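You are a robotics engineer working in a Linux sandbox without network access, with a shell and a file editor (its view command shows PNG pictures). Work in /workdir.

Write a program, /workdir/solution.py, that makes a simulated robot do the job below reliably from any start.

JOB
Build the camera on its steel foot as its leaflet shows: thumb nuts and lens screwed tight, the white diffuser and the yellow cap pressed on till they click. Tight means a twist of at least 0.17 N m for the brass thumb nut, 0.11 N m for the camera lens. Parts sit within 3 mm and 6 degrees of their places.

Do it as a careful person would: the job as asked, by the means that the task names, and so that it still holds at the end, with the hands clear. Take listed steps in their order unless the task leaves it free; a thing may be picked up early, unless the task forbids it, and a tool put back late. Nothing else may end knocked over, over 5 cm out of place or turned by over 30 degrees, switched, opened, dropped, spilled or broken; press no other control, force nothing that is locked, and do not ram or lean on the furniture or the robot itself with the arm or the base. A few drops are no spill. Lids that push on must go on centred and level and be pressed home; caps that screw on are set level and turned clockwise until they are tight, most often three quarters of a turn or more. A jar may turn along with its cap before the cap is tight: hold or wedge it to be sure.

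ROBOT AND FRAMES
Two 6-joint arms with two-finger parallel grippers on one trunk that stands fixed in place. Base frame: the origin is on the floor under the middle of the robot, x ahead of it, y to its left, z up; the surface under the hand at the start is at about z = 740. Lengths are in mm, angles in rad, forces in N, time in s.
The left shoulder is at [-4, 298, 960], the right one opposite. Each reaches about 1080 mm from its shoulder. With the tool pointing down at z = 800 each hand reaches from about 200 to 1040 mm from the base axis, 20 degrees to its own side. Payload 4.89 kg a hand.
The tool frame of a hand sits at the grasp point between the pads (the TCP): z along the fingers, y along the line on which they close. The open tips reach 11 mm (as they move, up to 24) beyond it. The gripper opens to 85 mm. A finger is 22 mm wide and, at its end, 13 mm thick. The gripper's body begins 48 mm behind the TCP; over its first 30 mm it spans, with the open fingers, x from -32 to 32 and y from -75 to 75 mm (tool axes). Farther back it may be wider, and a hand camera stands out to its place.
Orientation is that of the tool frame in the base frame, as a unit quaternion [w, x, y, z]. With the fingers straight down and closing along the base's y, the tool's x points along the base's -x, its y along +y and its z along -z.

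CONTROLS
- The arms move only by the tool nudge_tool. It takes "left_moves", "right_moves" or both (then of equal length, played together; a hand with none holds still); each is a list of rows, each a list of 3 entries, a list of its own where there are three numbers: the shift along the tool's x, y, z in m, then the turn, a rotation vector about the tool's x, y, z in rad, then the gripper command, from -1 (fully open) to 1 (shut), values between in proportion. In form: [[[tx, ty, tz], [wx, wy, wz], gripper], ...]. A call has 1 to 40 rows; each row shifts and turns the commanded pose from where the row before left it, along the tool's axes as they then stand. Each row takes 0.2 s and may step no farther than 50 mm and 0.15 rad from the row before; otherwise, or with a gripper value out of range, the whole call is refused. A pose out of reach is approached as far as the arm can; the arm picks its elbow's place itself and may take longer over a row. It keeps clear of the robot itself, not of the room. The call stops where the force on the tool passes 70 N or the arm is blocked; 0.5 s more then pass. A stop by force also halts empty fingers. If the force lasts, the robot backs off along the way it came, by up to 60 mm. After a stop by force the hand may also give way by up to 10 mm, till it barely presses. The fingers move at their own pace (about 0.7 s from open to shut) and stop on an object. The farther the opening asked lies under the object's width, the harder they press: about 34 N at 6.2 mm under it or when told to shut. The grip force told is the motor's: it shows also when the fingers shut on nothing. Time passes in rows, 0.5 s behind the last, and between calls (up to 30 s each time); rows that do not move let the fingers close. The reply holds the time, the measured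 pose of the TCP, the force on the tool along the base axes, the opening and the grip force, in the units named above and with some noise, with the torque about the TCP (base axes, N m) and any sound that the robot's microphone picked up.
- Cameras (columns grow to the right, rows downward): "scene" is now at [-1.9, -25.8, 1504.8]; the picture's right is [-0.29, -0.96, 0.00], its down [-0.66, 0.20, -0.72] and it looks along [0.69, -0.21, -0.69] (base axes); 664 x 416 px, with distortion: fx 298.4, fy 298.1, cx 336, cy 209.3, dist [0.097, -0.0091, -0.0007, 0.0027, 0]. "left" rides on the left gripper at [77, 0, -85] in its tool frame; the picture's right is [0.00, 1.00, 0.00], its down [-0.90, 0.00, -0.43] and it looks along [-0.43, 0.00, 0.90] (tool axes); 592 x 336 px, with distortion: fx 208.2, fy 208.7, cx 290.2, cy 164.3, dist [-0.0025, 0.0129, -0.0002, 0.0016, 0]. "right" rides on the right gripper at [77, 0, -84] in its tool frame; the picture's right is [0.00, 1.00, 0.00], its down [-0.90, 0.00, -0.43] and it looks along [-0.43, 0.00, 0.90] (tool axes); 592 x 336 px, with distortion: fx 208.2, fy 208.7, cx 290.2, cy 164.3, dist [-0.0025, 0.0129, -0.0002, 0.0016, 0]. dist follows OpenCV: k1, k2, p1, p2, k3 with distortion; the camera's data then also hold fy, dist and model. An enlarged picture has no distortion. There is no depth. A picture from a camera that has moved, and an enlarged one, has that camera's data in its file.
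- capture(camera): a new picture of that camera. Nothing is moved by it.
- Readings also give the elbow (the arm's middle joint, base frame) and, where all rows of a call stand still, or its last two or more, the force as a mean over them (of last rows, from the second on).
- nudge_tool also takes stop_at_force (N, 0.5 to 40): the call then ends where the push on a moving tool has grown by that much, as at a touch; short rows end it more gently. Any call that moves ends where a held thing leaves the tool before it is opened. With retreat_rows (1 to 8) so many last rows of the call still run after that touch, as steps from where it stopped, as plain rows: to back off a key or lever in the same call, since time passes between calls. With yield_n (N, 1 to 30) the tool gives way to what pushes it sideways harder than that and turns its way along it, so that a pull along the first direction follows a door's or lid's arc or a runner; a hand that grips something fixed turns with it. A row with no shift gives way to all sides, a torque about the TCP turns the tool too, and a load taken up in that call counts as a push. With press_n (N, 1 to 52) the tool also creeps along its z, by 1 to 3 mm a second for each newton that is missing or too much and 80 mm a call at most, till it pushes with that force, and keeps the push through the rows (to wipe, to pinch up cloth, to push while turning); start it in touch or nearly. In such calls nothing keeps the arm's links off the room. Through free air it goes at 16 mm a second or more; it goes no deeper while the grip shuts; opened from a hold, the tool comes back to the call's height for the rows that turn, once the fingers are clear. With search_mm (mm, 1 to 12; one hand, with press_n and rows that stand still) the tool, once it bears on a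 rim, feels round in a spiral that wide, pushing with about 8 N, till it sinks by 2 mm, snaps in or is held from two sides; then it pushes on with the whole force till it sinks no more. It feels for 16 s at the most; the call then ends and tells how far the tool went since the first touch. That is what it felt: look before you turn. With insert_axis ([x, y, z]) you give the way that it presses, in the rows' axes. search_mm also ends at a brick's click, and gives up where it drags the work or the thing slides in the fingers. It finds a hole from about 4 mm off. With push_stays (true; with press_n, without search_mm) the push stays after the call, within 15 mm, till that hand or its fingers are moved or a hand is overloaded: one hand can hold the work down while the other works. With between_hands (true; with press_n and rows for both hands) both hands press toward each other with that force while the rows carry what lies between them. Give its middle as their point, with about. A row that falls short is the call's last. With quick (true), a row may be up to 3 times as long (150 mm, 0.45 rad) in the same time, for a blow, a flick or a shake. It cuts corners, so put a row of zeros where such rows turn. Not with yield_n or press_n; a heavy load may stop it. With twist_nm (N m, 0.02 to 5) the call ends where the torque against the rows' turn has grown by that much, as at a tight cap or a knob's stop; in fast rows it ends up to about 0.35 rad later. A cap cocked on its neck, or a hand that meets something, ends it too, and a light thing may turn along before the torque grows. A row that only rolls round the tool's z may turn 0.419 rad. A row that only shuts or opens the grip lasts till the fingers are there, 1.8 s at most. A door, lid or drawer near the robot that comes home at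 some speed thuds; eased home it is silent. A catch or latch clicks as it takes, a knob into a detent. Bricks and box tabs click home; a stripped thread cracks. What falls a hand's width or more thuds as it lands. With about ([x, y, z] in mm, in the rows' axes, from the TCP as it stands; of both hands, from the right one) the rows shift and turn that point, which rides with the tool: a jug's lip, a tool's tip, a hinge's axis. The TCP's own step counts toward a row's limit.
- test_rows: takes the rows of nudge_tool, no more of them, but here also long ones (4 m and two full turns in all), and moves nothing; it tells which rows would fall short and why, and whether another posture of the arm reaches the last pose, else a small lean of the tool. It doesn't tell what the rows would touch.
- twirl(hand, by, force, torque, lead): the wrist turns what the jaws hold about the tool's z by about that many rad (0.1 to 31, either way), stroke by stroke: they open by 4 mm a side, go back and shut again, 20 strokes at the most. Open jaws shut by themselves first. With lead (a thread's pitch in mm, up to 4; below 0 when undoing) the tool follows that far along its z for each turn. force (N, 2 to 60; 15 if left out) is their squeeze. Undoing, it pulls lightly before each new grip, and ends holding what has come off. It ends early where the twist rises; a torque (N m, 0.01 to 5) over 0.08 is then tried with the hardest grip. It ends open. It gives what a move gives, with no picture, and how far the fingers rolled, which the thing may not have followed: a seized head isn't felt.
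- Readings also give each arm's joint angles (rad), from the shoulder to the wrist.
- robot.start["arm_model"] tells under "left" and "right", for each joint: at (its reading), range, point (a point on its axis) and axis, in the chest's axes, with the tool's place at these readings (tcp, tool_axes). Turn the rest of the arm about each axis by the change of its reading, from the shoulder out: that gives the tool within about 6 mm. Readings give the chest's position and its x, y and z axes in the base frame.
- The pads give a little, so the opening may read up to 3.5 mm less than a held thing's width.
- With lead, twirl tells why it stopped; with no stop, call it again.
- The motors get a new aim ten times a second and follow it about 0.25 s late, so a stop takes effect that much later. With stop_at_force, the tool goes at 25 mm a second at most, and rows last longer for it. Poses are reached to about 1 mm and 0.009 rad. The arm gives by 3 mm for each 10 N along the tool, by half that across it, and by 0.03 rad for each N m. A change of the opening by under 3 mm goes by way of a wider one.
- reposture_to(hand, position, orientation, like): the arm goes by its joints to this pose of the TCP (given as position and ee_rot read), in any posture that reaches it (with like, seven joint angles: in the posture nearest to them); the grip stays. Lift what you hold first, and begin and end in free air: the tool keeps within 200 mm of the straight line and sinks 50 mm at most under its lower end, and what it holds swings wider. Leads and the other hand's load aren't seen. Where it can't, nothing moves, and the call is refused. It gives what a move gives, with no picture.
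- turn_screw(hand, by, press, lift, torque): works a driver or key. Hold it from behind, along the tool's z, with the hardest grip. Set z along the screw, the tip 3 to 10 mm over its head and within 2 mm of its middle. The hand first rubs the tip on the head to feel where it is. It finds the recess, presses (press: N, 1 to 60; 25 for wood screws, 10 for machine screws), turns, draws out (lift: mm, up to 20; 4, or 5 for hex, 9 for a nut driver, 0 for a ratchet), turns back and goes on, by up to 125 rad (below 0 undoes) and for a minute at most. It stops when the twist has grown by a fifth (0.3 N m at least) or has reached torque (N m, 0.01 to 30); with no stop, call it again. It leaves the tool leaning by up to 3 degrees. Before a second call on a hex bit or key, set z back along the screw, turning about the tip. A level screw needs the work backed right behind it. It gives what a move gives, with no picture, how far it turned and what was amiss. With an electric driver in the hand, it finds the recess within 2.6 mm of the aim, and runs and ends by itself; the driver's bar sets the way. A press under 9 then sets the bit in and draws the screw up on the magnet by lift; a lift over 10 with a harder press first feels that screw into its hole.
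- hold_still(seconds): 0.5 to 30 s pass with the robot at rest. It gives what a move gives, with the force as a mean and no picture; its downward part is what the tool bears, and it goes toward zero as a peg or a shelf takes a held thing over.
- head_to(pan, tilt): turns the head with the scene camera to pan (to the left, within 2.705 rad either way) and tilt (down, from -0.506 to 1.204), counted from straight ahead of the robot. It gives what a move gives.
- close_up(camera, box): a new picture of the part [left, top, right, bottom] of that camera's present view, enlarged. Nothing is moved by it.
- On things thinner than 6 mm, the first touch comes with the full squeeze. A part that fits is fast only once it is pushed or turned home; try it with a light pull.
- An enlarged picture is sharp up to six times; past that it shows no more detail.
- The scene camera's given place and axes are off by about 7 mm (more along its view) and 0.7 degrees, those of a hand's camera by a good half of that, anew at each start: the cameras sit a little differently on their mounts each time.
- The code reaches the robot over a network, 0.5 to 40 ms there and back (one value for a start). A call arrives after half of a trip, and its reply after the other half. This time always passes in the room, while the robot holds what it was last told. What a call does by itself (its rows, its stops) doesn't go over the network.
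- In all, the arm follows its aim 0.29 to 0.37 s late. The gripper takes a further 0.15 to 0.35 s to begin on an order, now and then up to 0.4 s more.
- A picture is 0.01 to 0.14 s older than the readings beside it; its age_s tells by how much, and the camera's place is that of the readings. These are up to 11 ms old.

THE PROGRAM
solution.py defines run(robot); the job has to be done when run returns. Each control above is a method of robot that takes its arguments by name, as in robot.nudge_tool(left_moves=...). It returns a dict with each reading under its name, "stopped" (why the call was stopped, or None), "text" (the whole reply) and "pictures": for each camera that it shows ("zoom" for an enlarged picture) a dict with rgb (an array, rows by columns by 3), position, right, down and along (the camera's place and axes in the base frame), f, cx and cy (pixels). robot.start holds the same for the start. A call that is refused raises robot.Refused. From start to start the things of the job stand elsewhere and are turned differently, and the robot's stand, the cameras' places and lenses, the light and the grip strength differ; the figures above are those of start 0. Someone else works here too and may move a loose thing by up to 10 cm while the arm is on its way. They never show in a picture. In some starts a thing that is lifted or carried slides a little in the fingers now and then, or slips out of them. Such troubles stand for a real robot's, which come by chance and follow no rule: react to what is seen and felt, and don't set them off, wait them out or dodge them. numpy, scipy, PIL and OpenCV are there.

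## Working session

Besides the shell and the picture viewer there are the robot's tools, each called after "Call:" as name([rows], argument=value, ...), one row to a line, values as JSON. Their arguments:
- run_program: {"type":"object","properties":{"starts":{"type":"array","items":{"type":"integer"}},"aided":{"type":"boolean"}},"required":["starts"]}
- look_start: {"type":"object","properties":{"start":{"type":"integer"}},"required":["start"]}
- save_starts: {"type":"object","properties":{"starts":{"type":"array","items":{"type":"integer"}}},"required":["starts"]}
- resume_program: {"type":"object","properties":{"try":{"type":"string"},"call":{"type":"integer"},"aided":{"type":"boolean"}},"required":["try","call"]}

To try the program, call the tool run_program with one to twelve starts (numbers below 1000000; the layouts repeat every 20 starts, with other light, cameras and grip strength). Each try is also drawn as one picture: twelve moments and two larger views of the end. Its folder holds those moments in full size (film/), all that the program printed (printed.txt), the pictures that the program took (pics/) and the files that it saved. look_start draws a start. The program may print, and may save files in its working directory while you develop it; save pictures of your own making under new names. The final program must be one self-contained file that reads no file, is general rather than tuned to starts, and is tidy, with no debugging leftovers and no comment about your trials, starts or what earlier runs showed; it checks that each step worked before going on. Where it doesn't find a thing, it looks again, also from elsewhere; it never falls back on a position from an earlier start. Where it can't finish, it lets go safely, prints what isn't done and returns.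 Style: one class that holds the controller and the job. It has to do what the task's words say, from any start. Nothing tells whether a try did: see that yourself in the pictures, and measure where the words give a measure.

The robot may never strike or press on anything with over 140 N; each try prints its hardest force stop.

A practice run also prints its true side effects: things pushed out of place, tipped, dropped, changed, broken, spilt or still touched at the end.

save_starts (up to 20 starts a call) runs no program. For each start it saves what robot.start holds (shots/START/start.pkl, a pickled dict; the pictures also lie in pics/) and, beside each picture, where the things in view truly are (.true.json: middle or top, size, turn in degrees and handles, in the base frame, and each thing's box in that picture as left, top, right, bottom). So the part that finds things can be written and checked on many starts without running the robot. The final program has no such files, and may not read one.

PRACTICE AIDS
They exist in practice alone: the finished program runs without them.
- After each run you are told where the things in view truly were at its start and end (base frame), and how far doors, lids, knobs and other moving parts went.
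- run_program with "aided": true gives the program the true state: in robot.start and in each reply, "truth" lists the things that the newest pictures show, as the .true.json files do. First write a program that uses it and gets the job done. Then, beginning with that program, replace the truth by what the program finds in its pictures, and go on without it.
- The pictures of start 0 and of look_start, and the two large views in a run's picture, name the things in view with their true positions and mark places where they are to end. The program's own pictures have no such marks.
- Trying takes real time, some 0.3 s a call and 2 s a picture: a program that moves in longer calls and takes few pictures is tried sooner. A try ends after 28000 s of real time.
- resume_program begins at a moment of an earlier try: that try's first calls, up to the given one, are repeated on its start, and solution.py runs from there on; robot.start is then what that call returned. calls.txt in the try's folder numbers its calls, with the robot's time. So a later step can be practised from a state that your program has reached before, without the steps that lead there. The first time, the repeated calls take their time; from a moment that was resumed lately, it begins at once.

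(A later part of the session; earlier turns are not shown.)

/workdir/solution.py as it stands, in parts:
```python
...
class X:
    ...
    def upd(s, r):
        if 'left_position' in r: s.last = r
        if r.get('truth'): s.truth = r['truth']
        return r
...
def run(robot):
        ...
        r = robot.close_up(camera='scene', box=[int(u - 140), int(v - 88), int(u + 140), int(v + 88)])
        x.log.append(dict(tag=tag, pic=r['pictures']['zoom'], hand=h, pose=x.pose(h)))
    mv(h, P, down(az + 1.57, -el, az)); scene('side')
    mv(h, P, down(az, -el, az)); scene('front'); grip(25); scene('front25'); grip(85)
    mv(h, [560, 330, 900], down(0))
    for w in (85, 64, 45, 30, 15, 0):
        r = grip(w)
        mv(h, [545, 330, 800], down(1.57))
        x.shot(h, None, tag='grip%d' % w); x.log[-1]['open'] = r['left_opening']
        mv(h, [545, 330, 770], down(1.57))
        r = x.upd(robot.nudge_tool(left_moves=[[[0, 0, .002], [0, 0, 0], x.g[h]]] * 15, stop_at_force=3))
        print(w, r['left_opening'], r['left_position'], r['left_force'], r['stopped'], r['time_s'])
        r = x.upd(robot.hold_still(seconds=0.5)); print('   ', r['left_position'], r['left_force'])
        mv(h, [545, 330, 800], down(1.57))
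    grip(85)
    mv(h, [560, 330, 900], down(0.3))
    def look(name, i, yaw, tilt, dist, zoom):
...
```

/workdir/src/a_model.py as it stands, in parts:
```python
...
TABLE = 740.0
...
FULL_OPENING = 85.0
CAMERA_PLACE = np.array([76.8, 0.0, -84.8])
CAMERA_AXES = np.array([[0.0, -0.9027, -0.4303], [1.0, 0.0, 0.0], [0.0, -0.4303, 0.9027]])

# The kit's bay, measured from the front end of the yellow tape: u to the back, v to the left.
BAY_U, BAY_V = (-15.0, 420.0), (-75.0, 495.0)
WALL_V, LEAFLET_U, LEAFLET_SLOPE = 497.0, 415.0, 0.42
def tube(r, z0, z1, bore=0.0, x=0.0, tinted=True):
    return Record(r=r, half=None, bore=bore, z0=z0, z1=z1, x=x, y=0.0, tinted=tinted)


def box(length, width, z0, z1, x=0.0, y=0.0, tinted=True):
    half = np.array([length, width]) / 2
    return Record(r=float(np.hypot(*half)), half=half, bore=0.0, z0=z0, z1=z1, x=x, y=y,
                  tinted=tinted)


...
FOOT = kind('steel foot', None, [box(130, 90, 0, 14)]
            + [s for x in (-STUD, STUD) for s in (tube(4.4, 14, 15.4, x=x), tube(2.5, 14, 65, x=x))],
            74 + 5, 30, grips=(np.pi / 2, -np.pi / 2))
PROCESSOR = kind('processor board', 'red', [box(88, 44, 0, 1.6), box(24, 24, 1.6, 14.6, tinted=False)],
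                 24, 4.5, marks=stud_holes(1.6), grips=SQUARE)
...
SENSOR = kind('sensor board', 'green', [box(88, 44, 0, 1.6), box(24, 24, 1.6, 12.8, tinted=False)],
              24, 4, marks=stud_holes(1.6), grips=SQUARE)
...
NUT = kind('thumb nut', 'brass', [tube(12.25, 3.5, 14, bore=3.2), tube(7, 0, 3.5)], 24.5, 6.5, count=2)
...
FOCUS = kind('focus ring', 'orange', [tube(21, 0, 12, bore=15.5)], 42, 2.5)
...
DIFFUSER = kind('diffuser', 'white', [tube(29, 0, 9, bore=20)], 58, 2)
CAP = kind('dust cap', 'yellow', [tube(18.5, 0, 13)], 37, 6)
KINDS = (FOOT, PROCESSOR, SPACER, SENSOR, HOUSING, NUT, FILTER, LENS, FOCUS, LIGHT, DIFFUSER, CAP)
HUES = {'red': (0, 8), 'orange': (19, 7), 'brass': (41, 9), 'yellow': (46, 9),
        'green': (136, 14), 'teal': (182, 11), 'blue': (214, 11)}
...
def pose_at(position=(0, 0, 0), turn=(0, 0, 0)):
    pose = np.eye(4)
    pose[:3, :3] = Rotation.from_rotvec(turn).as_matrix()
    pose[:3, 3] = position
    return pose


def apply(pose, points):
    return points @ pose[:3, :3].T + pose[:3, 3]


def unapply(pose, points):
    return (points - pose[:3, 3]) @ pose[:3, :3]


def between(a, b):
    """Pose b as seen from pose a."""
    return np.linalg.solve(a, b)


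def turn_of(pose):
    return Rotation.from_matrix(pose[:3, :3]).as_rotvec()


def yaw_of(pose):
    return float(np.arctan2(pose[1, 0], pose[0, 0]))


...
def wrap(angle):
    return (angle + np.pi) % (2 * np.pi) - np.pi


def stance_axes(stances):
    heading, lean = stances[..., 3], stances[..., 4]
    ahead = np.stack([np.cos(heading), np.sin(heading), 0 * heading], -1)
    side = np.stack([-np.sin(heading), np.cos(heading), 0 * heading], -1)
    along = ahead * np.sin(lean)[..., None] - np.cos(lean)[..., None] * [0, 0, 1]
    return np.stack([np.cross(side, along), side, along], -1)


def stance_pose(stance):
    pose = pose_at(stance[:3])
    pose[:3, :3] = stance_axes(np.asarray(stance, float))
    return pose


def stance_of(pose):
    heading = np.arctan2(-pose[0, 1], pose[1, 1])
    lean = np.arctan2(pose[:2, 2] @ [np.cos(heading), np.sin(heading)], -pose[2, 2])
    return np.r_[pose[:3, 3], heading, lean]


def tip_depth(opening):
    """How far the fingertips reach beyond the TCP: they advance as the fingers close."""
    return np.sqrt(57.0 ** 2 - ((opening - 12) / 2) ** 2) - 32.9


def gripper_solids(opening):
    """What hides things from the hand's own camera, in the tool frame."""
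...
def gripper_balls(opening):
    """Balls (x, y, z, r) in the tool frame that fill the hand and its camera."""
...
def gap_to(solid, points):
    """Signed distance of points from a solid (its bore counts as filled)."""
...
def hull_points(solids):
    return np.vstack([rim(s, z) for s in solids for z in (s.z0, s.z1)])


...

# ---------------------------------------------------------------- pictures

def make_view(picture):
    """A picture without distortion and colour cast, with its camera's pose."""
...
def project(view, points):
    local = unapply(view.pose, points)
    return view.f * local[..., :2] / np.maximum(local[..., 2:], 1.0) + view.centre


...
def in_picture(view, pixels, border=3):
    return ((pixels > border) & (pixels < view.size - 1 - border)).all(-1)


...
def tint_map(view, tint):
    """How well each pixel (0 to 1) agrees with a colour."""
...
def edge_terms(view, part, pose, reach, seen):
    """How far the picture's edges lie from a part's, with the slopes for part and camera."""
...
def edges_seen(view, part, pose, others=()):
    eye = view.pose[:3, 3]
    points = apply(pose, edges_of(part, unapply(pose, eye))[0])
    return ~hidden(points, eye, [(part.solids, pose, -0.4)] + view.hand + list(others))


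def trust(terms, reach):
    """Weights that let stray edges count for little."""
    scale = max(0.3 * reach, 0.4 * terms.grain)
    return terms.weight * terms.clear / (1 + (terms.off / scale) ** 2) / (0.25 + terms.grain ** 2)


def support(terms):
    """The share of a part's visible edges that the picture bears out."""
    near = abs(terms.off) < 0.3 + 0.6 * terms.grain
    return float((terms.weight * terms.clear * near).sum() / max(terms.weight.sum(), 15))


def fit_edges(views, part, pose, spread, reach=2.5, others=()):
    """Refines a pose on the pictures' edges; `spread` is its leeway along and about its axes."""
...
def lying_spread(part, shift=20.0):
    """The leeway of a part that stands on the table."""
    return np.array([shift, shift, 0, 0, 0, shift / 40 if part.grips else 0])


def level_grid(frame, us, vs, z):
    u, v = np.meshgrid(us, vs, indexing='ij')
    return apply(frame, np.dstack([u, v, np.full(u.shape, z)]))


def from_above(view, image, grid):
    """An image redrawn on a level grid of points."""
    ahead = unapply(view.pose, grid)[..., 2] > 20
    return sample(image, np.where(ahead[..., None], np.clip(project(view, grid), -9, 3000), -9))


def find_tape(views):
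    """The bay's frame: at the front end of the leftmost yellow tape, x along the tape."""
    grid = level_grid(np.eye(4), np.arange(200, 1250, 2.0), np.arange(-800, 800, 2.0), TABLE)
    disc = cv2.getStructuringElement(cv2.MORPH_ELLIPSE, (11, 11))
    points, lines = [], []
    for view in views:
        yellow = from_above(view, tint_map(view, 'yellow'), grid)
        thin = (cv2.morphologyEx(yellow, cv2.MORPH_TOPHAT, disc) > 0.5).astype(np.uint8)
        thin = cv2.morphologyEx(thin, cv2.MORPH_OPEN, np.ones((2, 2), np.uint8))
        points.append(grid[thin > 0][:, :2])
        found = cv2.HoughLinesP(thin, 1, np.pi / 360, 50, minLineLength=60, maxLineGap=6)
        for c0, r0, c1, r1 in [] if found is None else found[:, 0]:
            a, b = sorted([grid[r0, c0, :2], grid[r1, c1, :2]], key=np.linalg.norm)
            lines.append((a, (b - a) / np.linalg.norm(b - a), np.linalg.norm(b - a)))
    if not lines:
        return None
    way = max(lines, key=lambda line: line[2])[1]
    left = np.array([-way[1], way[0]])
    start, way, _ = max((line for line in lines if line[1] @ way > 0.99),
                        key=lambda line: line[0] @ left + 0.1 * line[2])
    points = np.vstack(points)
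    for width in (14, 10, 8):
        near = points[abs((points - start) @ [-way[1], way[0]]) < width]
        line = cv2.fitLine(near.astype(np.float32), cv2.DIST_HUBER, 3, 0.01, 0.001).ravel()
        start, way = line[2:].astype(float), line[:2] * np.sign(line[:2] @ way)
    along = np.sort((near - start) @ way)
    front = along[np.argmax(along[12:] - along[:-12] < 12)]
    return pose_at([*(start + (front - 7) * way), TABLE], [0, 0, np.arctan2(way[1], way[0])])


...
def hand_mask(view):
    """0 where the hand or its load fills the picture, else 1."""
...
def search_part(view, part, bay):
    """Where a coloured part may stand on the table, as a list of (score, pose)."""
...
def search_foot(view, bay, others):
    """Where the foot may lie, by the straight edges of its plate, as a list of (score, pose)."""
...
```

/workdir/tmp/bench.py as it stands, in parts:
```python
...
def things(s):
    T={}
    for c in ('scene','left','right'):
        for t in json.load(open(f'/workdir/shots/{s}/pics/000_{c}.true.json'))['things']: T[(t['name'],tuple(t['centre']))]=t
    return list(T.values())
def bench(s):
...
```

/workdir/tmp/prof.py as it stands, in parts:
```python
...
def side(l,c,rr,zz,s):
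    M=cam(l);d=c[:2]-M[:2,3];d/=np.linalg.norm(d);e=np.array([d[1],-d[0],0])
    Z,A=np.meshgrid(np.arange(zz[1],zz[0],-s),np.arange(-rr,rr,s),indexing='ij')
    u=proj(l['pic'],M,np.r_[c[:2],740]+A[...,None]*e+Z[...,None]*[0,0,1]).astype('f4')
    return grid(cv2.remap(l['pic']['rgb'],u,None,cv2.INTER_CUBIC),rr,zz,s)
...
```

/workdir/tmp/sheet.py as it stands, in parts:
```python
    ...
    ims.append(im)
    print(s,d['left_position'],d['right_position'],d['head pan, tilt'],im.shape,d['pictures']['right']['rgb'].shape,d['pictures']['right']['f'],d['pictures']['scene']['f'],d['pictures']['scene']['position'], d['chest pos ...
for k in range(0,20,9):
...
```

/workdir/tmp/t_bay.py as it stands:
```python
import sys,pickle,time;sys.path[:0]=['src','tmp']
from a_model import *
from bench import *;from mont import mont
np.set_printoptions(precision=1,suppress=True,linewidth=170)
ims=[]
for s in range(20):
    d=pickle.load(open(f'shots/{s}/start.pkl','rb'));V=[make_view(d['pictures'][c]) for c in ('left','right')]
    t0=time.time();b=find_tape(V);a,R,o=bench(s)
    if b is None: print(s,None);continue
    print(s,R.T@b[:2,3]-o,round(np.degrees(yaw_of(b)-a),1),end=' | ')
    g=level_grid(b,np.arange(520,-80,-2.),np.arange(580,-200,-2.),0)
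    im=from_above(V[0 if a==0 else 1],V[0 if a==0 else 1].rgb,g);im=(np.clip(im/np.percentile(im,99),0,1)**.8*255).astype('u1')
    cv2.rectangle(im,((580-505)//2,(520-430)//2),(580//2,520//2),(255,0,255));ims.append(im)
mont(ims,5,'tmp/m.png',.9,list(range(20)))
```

View /workdir/tmp/m.png

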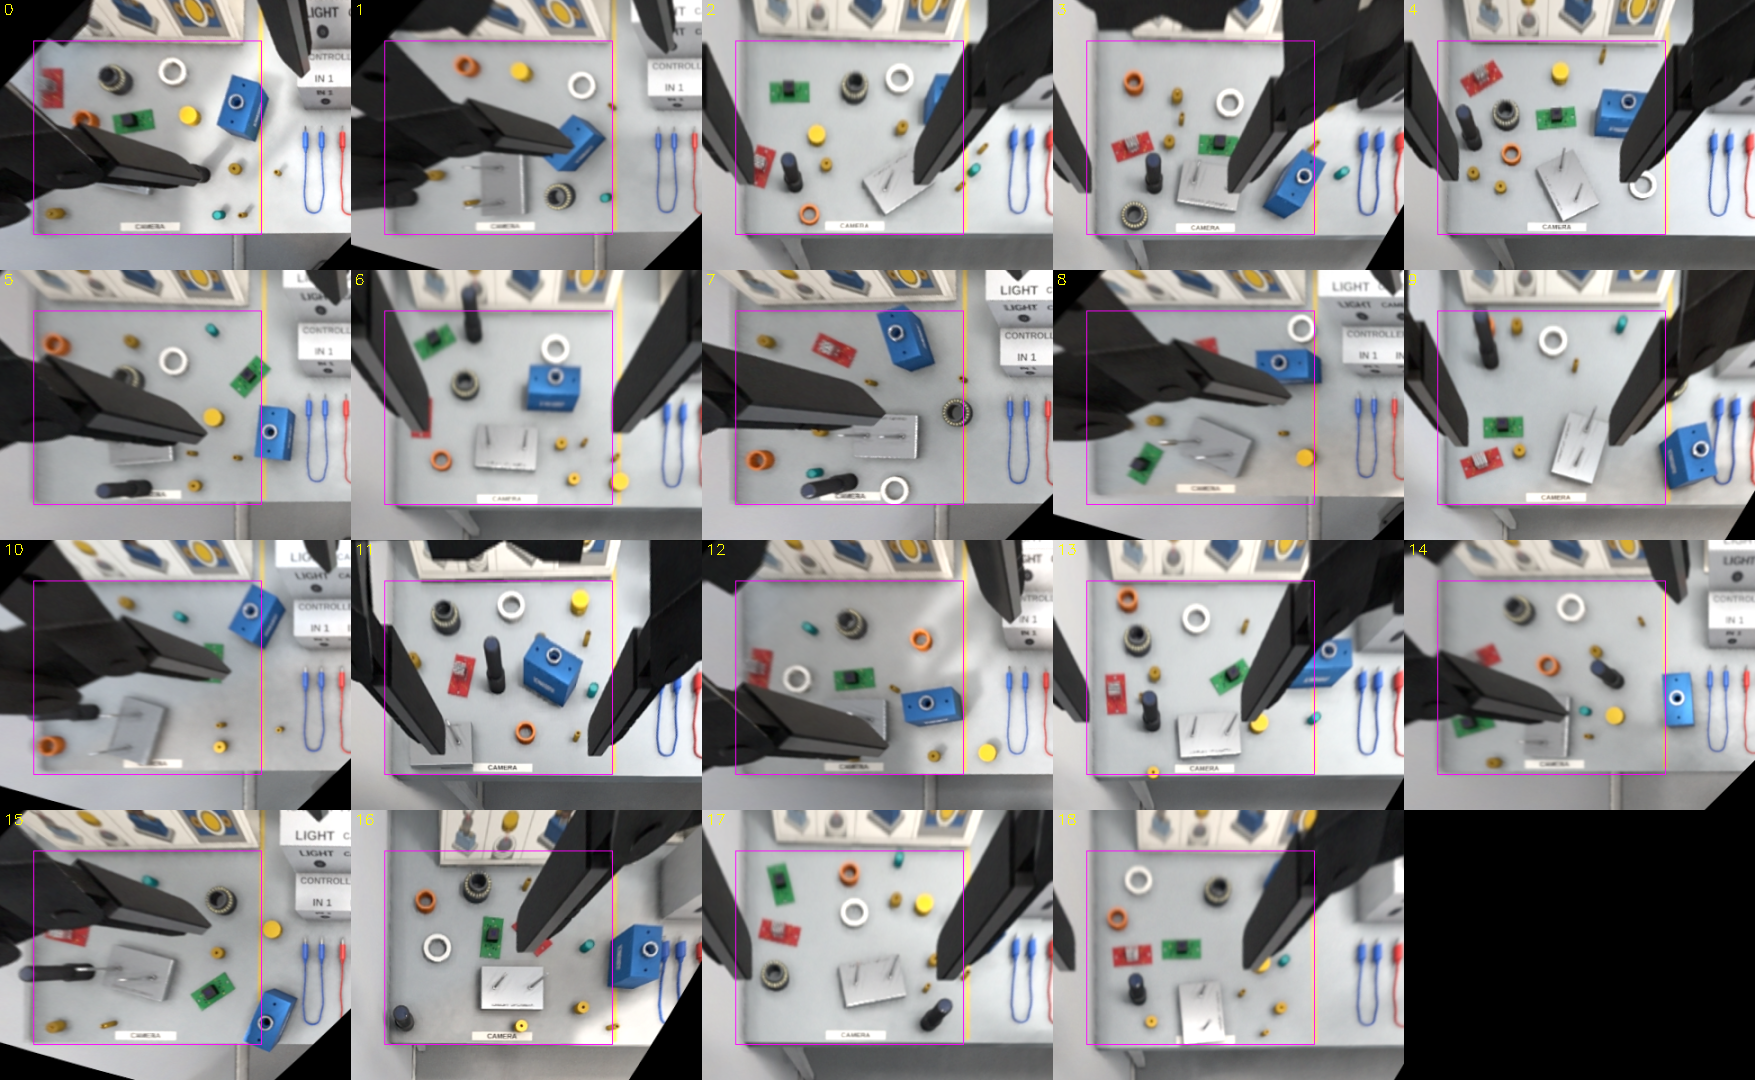

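```bash
cd /workdir; python3 - <<'E'
s=open('src/a_model.py').read()
s=s.replace('''        yellow = from_above(view, tint_map(view, 'yellow'), grid)
        thin = (cv2.morphologyEx(yellow, cv2.MORPH_TOPHAT, disc) > 0.5).astype(np.uint8)
''','''        light, warm, yellow = np.moveaxis(from_above(view, view.tones, grid), -1, 0)
        yellow = np.maximum(yellow - abs(warm - 0.2 * yellow), 0) / (light + 2)
        thin = (cv2.morphologyEx(yellow, cv2.MORPH_TOPHAT, disc) > 0.09).astype(np.uint8)
''')
s=s.replace('''    return pose_at([*(start + (front - 7) * way), TABLE], [0, 0, np.arctan2(way[1], way[0])])
''','''    frame = pose_at([*(start + front * way), TABLE], [0, 0, np.arctan2(way[1], way[0])])
    return frame @ pose_at([front_edge(views, frame), 0, 0])


def front_edge(views, frame):
    """How far the table's edge lies from the first piece of tape that is in sight."""
    us, steps = np.arange(-160.0, 12.0), []
    grid = level_grid(frame, us, np.arange(-250.0, 460.0, 5), 0)
    for view in views:
        tone = from_above(view, view.tones[..., 0], grid)
        seen = cv2.erode(from_above(view, hand_mask(view), grid), np.ones((13, 1))) > 0.99
        step = abs(gaussian_filter1d(tone, 2, axis=0, order=1))
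        steps.append([np.median(row[ok]) if ok.sum() > 25 else 0 for row, ok in zip(step, seen)])
    steps = np.max(steps, axis=0)
    peaks = np.flatnonzero((steps == maximum_filter(steps, 9)) & (steps > max(0.03, 0.3 * steps.max())))
    return us[peaks[-1]] if len(peaks) else -7.0
''')
s=s.replace('"""The bay\'s frame: at the front end of the leftmost yellow tape, x along the tape."""','"""The bay\'s frame: where the leftmost yellow tape meets the table\'s edge, x along the tape."""')
s=s.replace("# The kit's bay, measured from the front end of the yellow tape: u to the back, v to the left.","# The kit's bay, measured from the table's edge at the yellow tape: u to the back, v to the left.")
open('src/a_model.py','w').write(s)
E
sed -i 's/^mont.*//' tmp/t_bay.py; python3 tmp/t_bay.py; echo
cat > src/b_control.py <<'E'


class CameraBuilder:
    """Drives one arm with its hand camera, and builds the camera with it."""

    def __init__(self, robot):
        self.robot = robot
        self.reading = robot.start
        self.bay = None
        self.items = []
        self.load = None
        self.surveyed = False
        self.camera_fix = np.eye(4)
        self.done = []
        self.use_hand('left')

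    # ------------------------------------------------------------ the arm

    def use_hand(self, hand):
        self.hand = hand
        self.aim, self.doubt = self.tool, 0.3
        self.opening = FULL_OPENING
        model = self.robot.start['arm_model'][hand]
        joints, left = np.array(model['point']), np.array(model['axis'][1])

        def in_plane(a, b):
            return np.linalg.norm(np.cross(joints[a] - joints[b], left))

        self.arm = Record(base=joints[0] + self.robot.start['chest position'],
                          offset=(joints[5] - joints[0]) @ left, upper=in_plane(3, 1),
                          fore=in_plane(4, 3), wrist=np.hypot(*(joints[6] - joints[5])[:2]),
                          tool=joints[5, 2] - model['tcp'][2])

    @property
    def tool(self):
        w, x, y, z = self.reading[self.hand + '_ee_rot']
        return pose_at(self.reading[self.hand + '_position'], Rotation.from_quat([x, y, z, w]).as_rotvec())

    @property
    def gap(self):
        """The measured opening of the fingers."""
        return self.reading[self.hand + '_opening']

    def send(self, poses, opening=None, **options):
        """Steps the commanded pose through `poses`; returns why the arm stopped, or None."""
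        if opening is not None:
            self.opening = float(np.clip(opening, 0, FULL_OPENING))
        rows, length = [], 0.0
        for pose in poses:
            step = between(self.aim, pose)
            rows.append([(step[:3, 3] / 1000).round(7).tolist(), turn_of(step).round(7).tolist(),
                         1 - 2 * self.opening / FULL_OPENING])
            self.aim, length = pose, length + np.linalg.norm(step[:3, 3])
        for first in range(0, len(rows), 40):
            self.reading = self.robot.nudge_tool(**{self.hand + '_moves': rows[first:first + 40]}, **options)
            if self.reading['stopped']:
                break
        self.doubt += 0.1 + (0.004 * length) ** 2
        self.track(bool(self.reading['stopped'] or options))
        return self.reading['stopped']

    def track(self, lost):
        """Draws the idea of the commanded pose toward the measured one."""
        error = between(self.aim, self.tool)
        if lost or np.linalg.norm(error[:3, 3]) > 5:
            self.aim, self.doubt = self.tool, 0.3
        else:
            share = self.doubt / (self.doubt + 0.3)
            self.aim = self.aim @ pose_at(share * error[:3, 3], 0.4 * turn_of(error))
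            self.doubt *= 1 - share

    def line_to(self, pose, step=35.0):
        way, turn = pose[:3, 3] - self.aim[:3, 3], turn_of(between(self.aim, pose))
        count = int(max(np.linalg.norm(way) / step, np.linalg.norm(turn) / 0.14)) + 1
        return [pose_at(way * share) @ self.aim @ pose_at(turn=turn * share)
                for share in np.arange(1, count + 1) / count]

    def move(self, pose, step=35.0, **options):
        return self.send(self.line_to(pose, step), **options)

    def rise(self, height, step=20.0):
        return self.move(pose_at([0, 0, height]) @ self.aim, step)

    def set_fingers(self, opening):
        self.send([self.aim], opening)

    def settle(self, pose, within=0.35, tries=6):
        """Goes to a pose and corrects the arm's small misses across the vertical."""
        for _ in range(tries):
            self.move(pose)
            miss = self.tool[:3, 3] - pose[:3, 3]
            if np.hypot(*miss[:2]) < within and abs(miss[2]) < 2 * within + 0.1 \
                    and np.linalg.norm(turn_of(between(pose, self.tool))) < 0.008:
                break

    def arm_balls(self, stances):
        """Balls that fill the arm at each stance, and how well it reaches there."""
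        arm, axes = self.arm, stance_axes(stances)
        third = stances[:, :3] - arm.tool * axes[..., 2]
        x, y = (third - arm.base)[:, :2].T
        bearing = np.arctan2(y, x) - np.arcsin(np.clip(arm.offset / np.hypot(x, y), -1, 1))
        ahead = np.c_[np.cos(bearing), np.sin(bearing), 0 * bearing]
        left = np.cross([0, 0, 1], ahead)
        link = np.cross(axes[..., 2], left)
        link /= np.linalg.norm(link, axis=1, keepdims=True)
        second = third - arm.wrist * link
        first = second - arm.offset * left
        out, up = ((first - arm.base) * ahead).sum(1), first[:, 2] - arm.base[2]
        span = np.hypot(out, up)
        slope = np.arctan2(up, out) + np.arccos(np.clip(
            (arm.upper ** 2 + span ** 2 - arm.fore ** 2) / (2 * arm.upper * span), -1, 1))
        elbow = arm.base + arm.upper * (ahead * np.cos(slope)[:, None] + np.outer(np.sin(slope), [0, 0, 1]))
        roll = np.arctan2((axes[..., 1] * link).sum(1), -(axes[..., 0] * link).sum(1))
        centres = [third, second, first, elbow] + [first + s * (elbow - first) for s in (0.2, 0.4, 0.6, 0.8)]
        reach = np.minimum.reduce([arm.upper + arm.fore - 5 - span, span - 200, 400 * (2.97 - abs(roll))])
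        return np.stack(centres, 1), np.array([68, 68, 75, 92, 52, 52, 52, 60.0]), reach, bearing

    def clearance(self, stances, opening, skip=(), load=None):
        """The least room at each stance between arm, hand and load and all else (or the reach left)."""
        stances = np.atleast_2d(stances)
        balls = gripper_balls(opening)
        bulky = balls[:, 3] > 10
        if load is not None:
            rims = apply(load.pose, np.vstack([hull_points(load.item.part.solids)[::3], [[0, 0, 0]]]
                                              + [np.linspace(c, -c * [1, 1, -1] * [1, -1, 1], 8) for c in
                                                 hull_points(load.item.part.solids[:1])[:4]]))
            balls = np.vstack([balls, np.c_[rims, np.full(len(rims), 4.0)]])
            bulky = np.r_[bulky, np.zeros(len(rims), bool)]
        centres, radii, reach, _ = self.arm_balls(stances)
        centres = np.concatenate(
            [stances[:, None, :3] + balls[:, :3] @ stance_axes(stances).swapaxes(1, 2), centres], 1)
        bulky, radii = np.r_[bulky, np.ones(len(radii), bool)], np.r_[balls[:, 3], radii]
        local = unapply(self.bay, centres)
        u, v, z = np.moveaxis(local, -1, 0)
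        leaflet = (LEAFLET_U + LEAFLET_SLOPE * z - u) / np.hypot(1, LEAFLET_SLOPE)
        gaps = np.minimum.reduce([WALL_V - v, leaflet, np.where(bulky, z, np.inf)]
                                 + [gap_to(solid, local) for solid in FURNITURE + [UNSEEN] * (not self.surveyed)])
        low = z - radii < 170
        for item in self.items:
            if not any(item is other for other in skip) and (load is None or item is not load.item):
                near = low & (np.hypot(*np.moveaxis(centres[..., :2] - item.pose[:2, 3], -1, 0))
                              < item.part.radius + radii + 40)
                points = unapply(item.pose, centres[near])
                gaps[near] = np.minimum.reduce([gaps[near]] + [gap_to(s, points) for s in item.part.solids])
        return np.minimum((gaps - radii).min(1), reach + 10 * (reach > 0))

    def unwound(self, stance):
        """The stance with its heading counted as the wrist can reach it."""
        bearing = self.arm_balls(stance[None])[3][0]
        return np.r_[stance[:3], bearing + wrap(stance[3] - bearing), stance[4]]

    def route(self, goal, skip=()):
        """The lowest clear way to a stance, up, across and down; None if there is none."""
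        start, goal = self.unwound(stance_of(self.aim)), self.unwound(goal)
        opening = self.gap if self.load else self.opening
        ends = self.clearance(np.array([start, goal]), opening, skip, self.load)
        hubs = [apply(self.bay, np.array([u, v, 0.0]))[:2] for u, v in ((120, 200), (0, 150), (-120, 100))]
        best, best_room = None, -3.0
        for hub in [None] + hubs:
            for height in max(start[2], goal[2]) + np.array([0, 15, 30, 50, 75, 110]):
                corners = [start, np.r_[start[:2], height, start[3:]], np.r_[goal[:2], height, goal[3:]], goal]
                if hub is not None:
                    corners[2:2] = [np.r_[hub, height, start[3:]], np.r_[hub, height, start[3], 0],
                                    np.r_[hub, height, goal[3], 0], np.r_[hub, height, goal[3:]]]
                path = stances_along(corners, 12.0, 0.08)
                ramps = [end + 0.3 * np.linalg.norm((path - at) * [1, 1, 0, 100, 100], axis=1) - 1
                         for end, at in zip(ends, (start, goal))]
                room = (self.clearance(path, opening, skip, self.load)
                        - np.minimum.reduce(ramps + [np.full(len(path), 10.0)])).min()
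                if room >= 0:
                    return corners
                if room > best_room:
                    best, best_room = corners, room
        return best

    def travel(self, goal, opening=None, skip=()):
        """Goes to a stance along a clear way; tells whether it got there."""
        if opening is not None and opening < self.opening - 1:
            self.set_fingers(opening)
        corners = self.route(goal, skip)
        if corners is None:
            return False
        stopped = self.send([stance_pose(stance) for stance in stances_along(corners, 36.0, 0.13)[1:]])
        if opening is not None and opening > self.opening + 1 and not stopped:
            self.set_fingers(opening)
        return not stopped and np.linalg.norm(self.tool[:3, 3] - goal[:3]) < 8

    def draw_back(self):
        """Pulls the hand up and back toward its own shoulder, out of the other's way."""
        out = (self.tool[:3, 3] - self.arm.base)[:2]
        place = self.arm.base[:2] + out * min(1.0, 380 / np.linalg.norm(out))
        self.move(pose_at(np.r_[place, TABLE + 360] - self.tool[:3, 3]) @ self.tool, 45)

    # ------------------------------------------------------------ looking

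    def view_of(self, picture):
        """A view from the hand's camera, placed by the tool's reading and the calibration."""
        view = make_view(picture)
        view.tool = self.tool
        view.tool[:3, :3] = view.pose[:3, :3] @ CAMERA_AXES.T
        view.told[:3, 3] = apply(view.tool, CAMERA_PLACE)
        view.pose = view.told @ self.camera_fix
        view.hand = [(gripper_solids(self.gap), view.tool, 1.0)]
        return view

    def picture(self, points, margin=8.0):
        """An enlarged picture from the hand's camera that takes in the given points."""
        lens = self.robot.start['pictures'][self.hand]
        mount = pose_at(CAMERA_PLACE)
        mount[:3, :3] = CAMERA_AXES
        whole = Record(pose=self.tool @ mount @ self.camera_fix, f=lens['f'],
                       centre=np.array([lens['cx'], lens['cy']]))
        size = np.array(lens['rgb'].shape[1::-1])
        pixels = np.clip(project(whole, points), 0, size)
        border = margin * whole.f / np.linalg.norm(points.mean(0) - whole.pose[:3, 3])
        half = size / 2 * np.clip(((np.ptp(pixels, axis=0) + 2 * border) / size).max(), 1 / 6, 0.9)
        middle = np.clip((pixels.min(0) + pixels.max(0)) / 2, half, size - half)
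        window = np.r_[middle - half, middle + half].round().astype(int).tolist()
        return self.view_of(self.robot.close_up(camera=self.hand, box=window)['pictures']['zoom'])

    def look_from(self, point, distance, heading, slant=0.25):
        """Puts the camera where it looks down on a point, as near to the heading as it can."""
        grid = np.meshgrid(heading + np.linspace(-np.pi, np.pi, 24, endpoint=False),
                           [-0.6, -0.4, -0.2, 0, 0.2, 0.4, 0.6], [1, 1.2, 1.45])
        headings, leans, farther = (g.ravel() for g in grid)
        stances = np.c_[np.zeros((len(leans), 3)), headings, leans]
        sights = CAMERA_PLACE + np.outer(distance * farther, [-np.sin(slant), 0, np.cos(slant)])
        stances[:, :3] = point - np.einsum('nij,nj->ni', stance_axes(stances), sights)
        cost = 0.4 * abs(headings - heading) + 1.5 * abs(leans) + abs(leans + slant) + 2 * farther
        cost[self.clearance(stances, self.gap, load=self.load) < 14] = np.inf
        return any(self.travel(stances[i]) for i in np.argsort(cost)[:4] if cost[i] < np.inf)

    def bodies(self, but=()):
        """The known things that may hide others."""
        return [(item.part.solids, item.pose, 0.5) for item in self.items
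                if not any(item is other for other in but) and not (self.load and item is self.load.item)]

    def near_bodies(self, item, pose=None):
        pose = item.pose if pose is None else pose
        return [body for body in self.bodies([item]) if np.linalg.norm(body[1][:2, 3] - pose[:2, 3]) < 150]

    def find_bay(self):
        """Finds the kit's bay, takes the nearer arm for the job and clears the other away."""
        pictures, views = self.robot.start['pictures'], []
        for hand in ('left', 'right'):
            self.use_hand(hand)
            views.append(self.view_of(pictures[hand]))
        self.bay = find_tape(views)
        for hand in ('right', 'left'):
            if self.bay is None:
                self.use_hand(hand)
                self.draw_back()
                views.append(self.view_of(self.robot.capture(camera=hand)['pictures'][hand]))
                views.append(make_view(self.robot.capture(camera='scene')['pictures']['scene']))
                self.bay = find_tape(views[:-1]) if find_tape(views[:-1]) is not None else find_tape(views)
        if self.bay is None:
            raise RuntimeError("the kit's place on the bench was not found")
        middle, distances = apply(self.bay, np.array([120.0, 230.0, 0.0])), {}
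        for hand in ('left', 'right'):
            self.use_hand(hand)
            distances[hand] = np.linalg.norm(middle - self.arm.base)
        self.use_hand(max(distances, key=distances.get))
        self.draw_back()
        self.use_hand(min(distances, key=distances.get))

    def scan(self, turn):
        """Pictures of the whole bay, each from another side."""
        for index, (u, v) in enumerate([(80, 30), (300, 30), (300, 215), (300, 395), (90, 395), (90, 215)]):
            point = apply(self.bay, np.array([u, v, 0.0]))
            heading = yaw_of(self.bay) + turn + (-1.6, -0.4, 1.0, 0.3, 1.7, 2.8)[index]
            if self.look_from(point, 300, heading):
                yield self.picture(point + hull_points([tube(135, 0, 0)]), 0)

    def sightings(self, views, part):
        """Places where a part shows in the views, the surest first, as (score, pose)."""
        found = []
        for view in views:
            found += search_foot(view, self.bay, self.bodies(self.of_kind(FOOT))) if part is FOOT \
                else search_part(view, part, self.bay)
        found.sort(key=lambda result: -result[0])
        places = []
        for score, pose in found:
            if all(np.linalg.norm(pose[:3, 3] - other[:3, 3]) > 12 + part.radius for _, other in places):
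                same = [s for s, other in found if np.linalg.norm(pose[:3, 3] - other[:3, 3]) < 16]
                places.append((score + 0.15 * sum(same[1:3]), pose))
        return sorted((place for place in places if place[0] > 0.5), key=lambda place: -place[0])

    def of_kind(self, part):
        return [item for item in self.items if item.part is part]

    def is_free(self, part, pose, but=None):
        """Whether no other known thing stands at a place."""
        return all(gap_to(item.part.solids[0], unapply(item.pose, pose[:3, 3] + [0, 0, 1])) > 0.4 * part.width
                   for item in self.items if item is not but)

    def take_stock(self, views):
        """Enters the parts that the views show; tells whether all are there."""
        self.items = []
        for parts in (KINDS[1:], KINDS[:1]):
            found = [(score, part, pose) for part in parts for score, pose in self.sightings(views, part)]
            for _, part, pose in sorted(found, key=lambda result: -result[0]):
                if len(self.of_kind(part)) < part.count and self.is_free(part, pose):
                    self.items.append(Record(part=part, pose=pose, placed=False))
        return len(self.items) == sum(part.count for part in KINDS)

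    def calibrate(self, views, reach):
        """Fits the camera's true seat on the hand, along with all parts, to views from many sides."""
        items = [item for item in self.items if item.part is not FOOT]
        pairs = [(view, i) for view in views for i, item in enumerate(items)
                 if in_picture(view, project(view, item.pose[:3, 3]), 0)]
        seen = {}
        for index, near in enumerate(np.geomspace(reach, 0.7, 12)):
            matrix = np.diag(np.r_[[0.04] * 3, [5e3] * 3, np.tile([0.01, 0.01, 20], len(items))])
            vector = np.zeros(len(matrix))
            vector[:6] = -matrix[:6, :6] @ np.r_[self.camera_fix[:3, 3], turn_of(self.camera_fix)]
            for number, (view, i) in enumerate(pairs):
                item = items[i]
                if index in (0, 6):
                    seen[number] = edges_seen(view, item.part, item.pose, self.near_bodies(item))
                terms = edge_terms(view, item.part, item.pose, near, seen[number])
                if terms and (index < 8 or support(terms) > 0.5):
                    slopes = np.c_[terms.camera, terms.part[:, :2], terms.part[:, 5] * bool(item.part.grips)]
                    where = np.r_[0:6, 6 + 3 * i:9 + 3 * i]
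                    weighted = slopes.T * trust(terms, near)
                    matrix[np.ix_(where, where)] += weighted @ slopes
                    vector[where] += weighted @ terms.off
            step = np.linalg.solve(matrix, vector)
            self.camera_fix = self.camera_fix @ pose_at(step[:3], step[3:6])
            for item, (x, y, yaw) in zip(items, step[6:].reshape(-1, 3)):
                item.pose = item.pose @ pose_at([x, y, 0], [0, 0, yaw])
            for view in views:
                view.pose = view.told @ self.camera_fix

    def roughly_calibrate(self, views):
        """A first fit of the camera's seat, from where each part shows in each view."""
        rows, offsets = [], []
        for item in self.items:
            if item.part.tint in HUES:
                slopes, places = [], []
                for view in views:
                    for score, pose in search_part(view, item.part, self.bay):
                        if score > 0.5 and np.linalg.norm(pose[:3, 3] - item.pose[:3, 3]) < 22:
                            ray = pose[:3, 3] - view.pose[:3, 3]
                            flatten = np.c_[np.eye(2), -ray[:2] / ray[2]]
                            axes = view.pose[:3, :3]
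                            slopes.append(flatten @ np.c_[axes, np.cross(axes.T, ray).T])
                            places.append(pose[:2, 3])
                if places:
                    rows.append(np.vstack(np.array(slopes) - np.mean(slopes, axis=0)))
                    offsets.append((np.mean(places, axis=0) - np.array(places)).ravel())
        rows, offsets, step = np.vstack(rows), np.hstack(offsets), np.zeros(6)
        for scale in (8, 3, 1.5):
            weighted = rows.T / (1 + ((rows @ step - offsets) / scale) ** 2)
            step = np.linalg.solve(weighted @ rows + np.diag([0.04] * 3 + [1e4] * 3), weighted @ offsets)
        self.camera_fix = self.camera_fix @ pose_at(step[:3], step[3:])
        for view in views:
            view.pose = view.told @ self.camera_fix

    def survey(self):
        """Finds all parts, and calibrates the hand's camera on them."""
        views = []
        for turn in (0.0, 1.3, -1.3):
            views += self.scan(turn)
            if turn == 0:
                self.take_stock(views)
                self.roughly_calibrate(views)
            if self.take_stock(views):
                break
        else:
            missing = [part.name for part in KINDS if len(self.of_kind(part)) < part.count]
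            raise RuntimeError('not found on the bench: ' + ', '.join(missing))
        self.calibrate(views, 3.0)
        self.surveyed = True
        middle = apply(self.bay, np.array([100.0, 150.0, 0.0]))
        crisp = [item for item in self.items if item.part in (PROCESSOR, SENSOR, FOCUS, DIFFUSER, CAP, NUT)]
        target = min(crisp, key=lambda item: np.linalg.norm(item.pose[:3, 3] - middle))
        for turn, slant in ((2.1, 0.55), (0.0, 0.2), (-2.1, 0.5)):
            if self.look_from(target.pose[:3, 3], 165, yaw_of(self.bay) + turn, slant):
                views.append(self.picture(apply(target.pose, hull_points(target.part.solids)), 14))
        self.calibrate(views, 1.8)
        bay = find_tape(views)
        if bay is not None and np.linalg.norm(bay[:3, 3] - self.bay[:3, 3]) < 40:
            self.bay = bay
        self.foot = self.of_kind(FOOT)[0]
        self.foot.placed = True
        self.foot.pose, _ = fit_edges(views, FOOT, self.foot.pose, lying_spread(FOOT), 3, self.bodies([self.foot]))
E
python3 - <<'E'
s=open('/workdir/src/a_model.py').read()
s=s.replace('''HUES = {''','''# Beside the bay: a wiring panel, its leads, and a window sill. UNSEEN fills it till it is surveyed.
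FURNITURE = [box(300, 600, 0, 135, x=418, y=-390), box(300, 600, 0, 15, x=150, y=-385),
             box(900, 110, 280, 380, x=-560, y=WALL_V)]
UNSEEN = box(450, 600, 0, 80, x=205, y=210)
HUES = {''')
s=s.replace('''def tip_depth(''','''def stances_along(corners, step, turn):
    """Stances along straight legs, with a pause at each corner."""
    path = [corners[0]]
    for a, b in zip(corners, corners[1:]):
        count = np.ceil(max(np.linalg.norm((b - a)[:3]) / step, np.linalg.norm((b - a)[3:]) / turn))
        if np.linalg.norm((b - a) * [1, 1, 1, 100, 100]) > 1e-6:
            path += list(np.linspace(a, b, int(count) + 1)[0 if len(path) > 1 else 1:])
    return np.array(path if len(path) > 1 else corners[:2])


def tip_depth(''')
open('/workdir/src/a_model.py','w').write(s)
E
cat > dev/hook.py <<'E'


# ---- development hooks
import pickle, time, traceback
np.set_printoptions(precision=2, suppress=True, linewidth=170)
TRUE = dict(zip(['camera foot','processor board','brass spacer','sensor board','camera housing','brass thumb nut','colour filter','camera lens','focus ring','light ring','diffuser ring','dust cap'], KINDS))
class Dev(CameraBuilder):
    pics = None
    def view_of(self, picture):
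        if self.pics is None: self.pics = []
        view = super().view_of(picture)
        view.index = len(self.pics)
        self.pics.append(dict(pic=picture, hand=self.hand, reading={k: v for k, v in self.reading.items() if k.startswith(self.hand)}, fix=self.camera_fix, tag='%.0fs' % self.reading['time_s'], bay=self.bay,
                              items=[(KINDS.index(i.part) if i.part in KINDS else -1, i.pose, i.placed) for i in self.items],
                              load=self.load and (KINDS.index(self.load.item.part), self.load.pose)))
        return view
    def dump(self):
        pickle.dump(self.pics, open('log.pkl', 'wb'))
E
cat > dev/r_survey.py <<'E'
def run(robot):
    b = Dev(robot)
    try:
        b.find_bay(); print(b.hand, b.bay[:2, 3], yaw_of(b.bay))
        b.survey()
        print('fix', b.camera_fix[:3, 3], turn_of(b.camera_fix) * 1000, b.bay[:2, 3])
    except Exception:
        traceback.print_exc(file=__import__('sys').stdout)
    b.dump()
E
cat > mk.sh <<'E'
#!/bin/bash
cd /workdir; cat src/a_model.py src/b_control.py $( [ -f src/c_job.py ] && echo src/c_job.py ) > tmp/core.py
cat tmp/core.py dev/hook.py > tmp/devcore.py
if [ "$1" = final ]; then cat tmp/core.py src/d_run.py > solution.py; else cat tmp/devcore.py $1 > solution.py; fi
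python3 -c "import ast;ast.parse(open('/workdir/solution.py').read())"
E
chmod +x mk.sh; ./mk.sh dev/r_survey.py
cat > tmp/fake.py <<'E'
"""kinematic stand-in for planning checks"""
import sys,pickle,time;sys.path[:0]=['/workdir/tmp']
from devcore import *
from bench import bench,things
class Fake:
    def __init__(s,k):
        s.start=pickle.load(open(f'/workdir/shots/{k}/start.pkl','rb'));s.r=dict(s.start);s.rows=0
        s.P={h:pose_at(s.r[h+'_position'],[0,np.pi,0]) for h in('left','right')}
    def nudge_tool(s,left_moves=None,right_moves=None,**k):
        h='left' if left_moves else 'right';rows=left_moves or right_moves;assert len(rows)<=40
        for t,w,g in rows:
            assert np.linalg.norm(t)<=.05 and (np.linalg.norm(w)<=.15 or np.linalg.norm(w[:2])==0),(t,w);s.P[h]=s.P[h]@pose_at(np.array(t)*1000,w);s.rows+=1
        q=Rotation.from_matrix(s.P[h][:3,:3]).as_quat();s.r=dict(s.r);s.r.update({h+'_position':s.P[h][:3,3].tolist(),h+'_ee_rot':[q[3],*q[:3]],h+'_opening':(1-g)*42.5});return s.r
def setup(k):
    f=Fake(k);b=Dev(f);a,R,o=bench(k);b.bay=pose_at([*(R@(o+[-3,4])),740],[0,0,a]);b.use_hand('right' if a else 'left')
    return f,b
def stock(b,k):
    b.items=[Record(part=TRUE[t['name']],pose=pose_at(t['centre'][:2]+[740],[0,0,np.radians(t['yaw'])]),placed=t['name']=='camera foot') for t in things(k) if t['name'] in TRUE];b.surveyed=True;b.foot=b.of_kind(FOOT)[0]
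if __name__=='__main__':
  for k in (0,2,11,14,18):
    f,b=setup(k);b.picture=lambda *a:(stance_of(b.tool),unapply(b.bay,b.tool[:3,3]));t=time.time()
    print(k,[(np.r_[v[1],v[0][3:]*57].round().astype(int).tolist()) for v in b.scan(0)],f.rows,round(time.time()-t,1))
E
python3 tmp/fake.py
```

```text
0 [-5.7  6.5] -0.4 | 1 [-7.   9.5] 0.0 | 2 [2.  4.6] 0.0 | 3 [-5.   5.3] -0.1 | 4 [-5.   6.6] 0.2 | 5 [-5.6 10.2] -0.0 | 6 [-1. 11.] -0.0 | 7 [-9.9 11.1] -0.0 | 8 [-8.5  7.2] 0.2 | 9 [-1.  1.] -0.0 | 10 [4.4 0.3] -0.0 | 11 [-9.  10.8] 0.0 | 12 [-7.5  2.1] 0.2 | 13 [-1.   5.7] -0.5 | 14 [2.4 3.5] 0.0 | 15 [-1.9  5.2] -0.8 | 16 [-2.6  3.7] 0.4 | 17 [-3.  -1.8] 0.5 | 18 [-4.   4.4] 0.6 | 19 [2.  2.9] 0.3 | 
0 [[80, 27, 206, -136, 0], [302, 29, 206, -68, 0], [301, 217, 206, 12, 0], [263, 384, 202, -28, 11], [90, 398, 206, 52, 0], [88, 216, 206, 115, 0]] 79 0.1
2 [[80, 27, 206, -91, 0], [302, 29, 206, -23, 0], [301, 217, 206, 57, 0], [313, 354, 201, -72, -11], [95, 357, 202, 97, 11], [88, 216, 206, 160, 0]] 119 0.2
11 [[80, 27, 206, -91, 0], [302, 29, 206, -23, 0], [301, 217, 206, 57, 0], [313, 354, 201, -72, -11], [95, 357, 202, 97, 11], [88, 216, 206, 160, 0]] 117 0.2
14 [[80, 27, 206, -136, 0], [302, 29, 206, -68, 0], [279, 183, 202, 12, 11], [234, 354, 191, -13, 23], [95, 357, 202, 52, 11], [88, 216, 206, 115, 0]] 77 0.1
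18 [[80, 27, 206, -91, 0], [302, 29, 206, -23, 0], [301, 217, 206, 57, 0], [344, 325, 189, -58, -23], [98, 331, 256, 97, 11], [88, 216, 206, 160, 0]] 119 0.2
```

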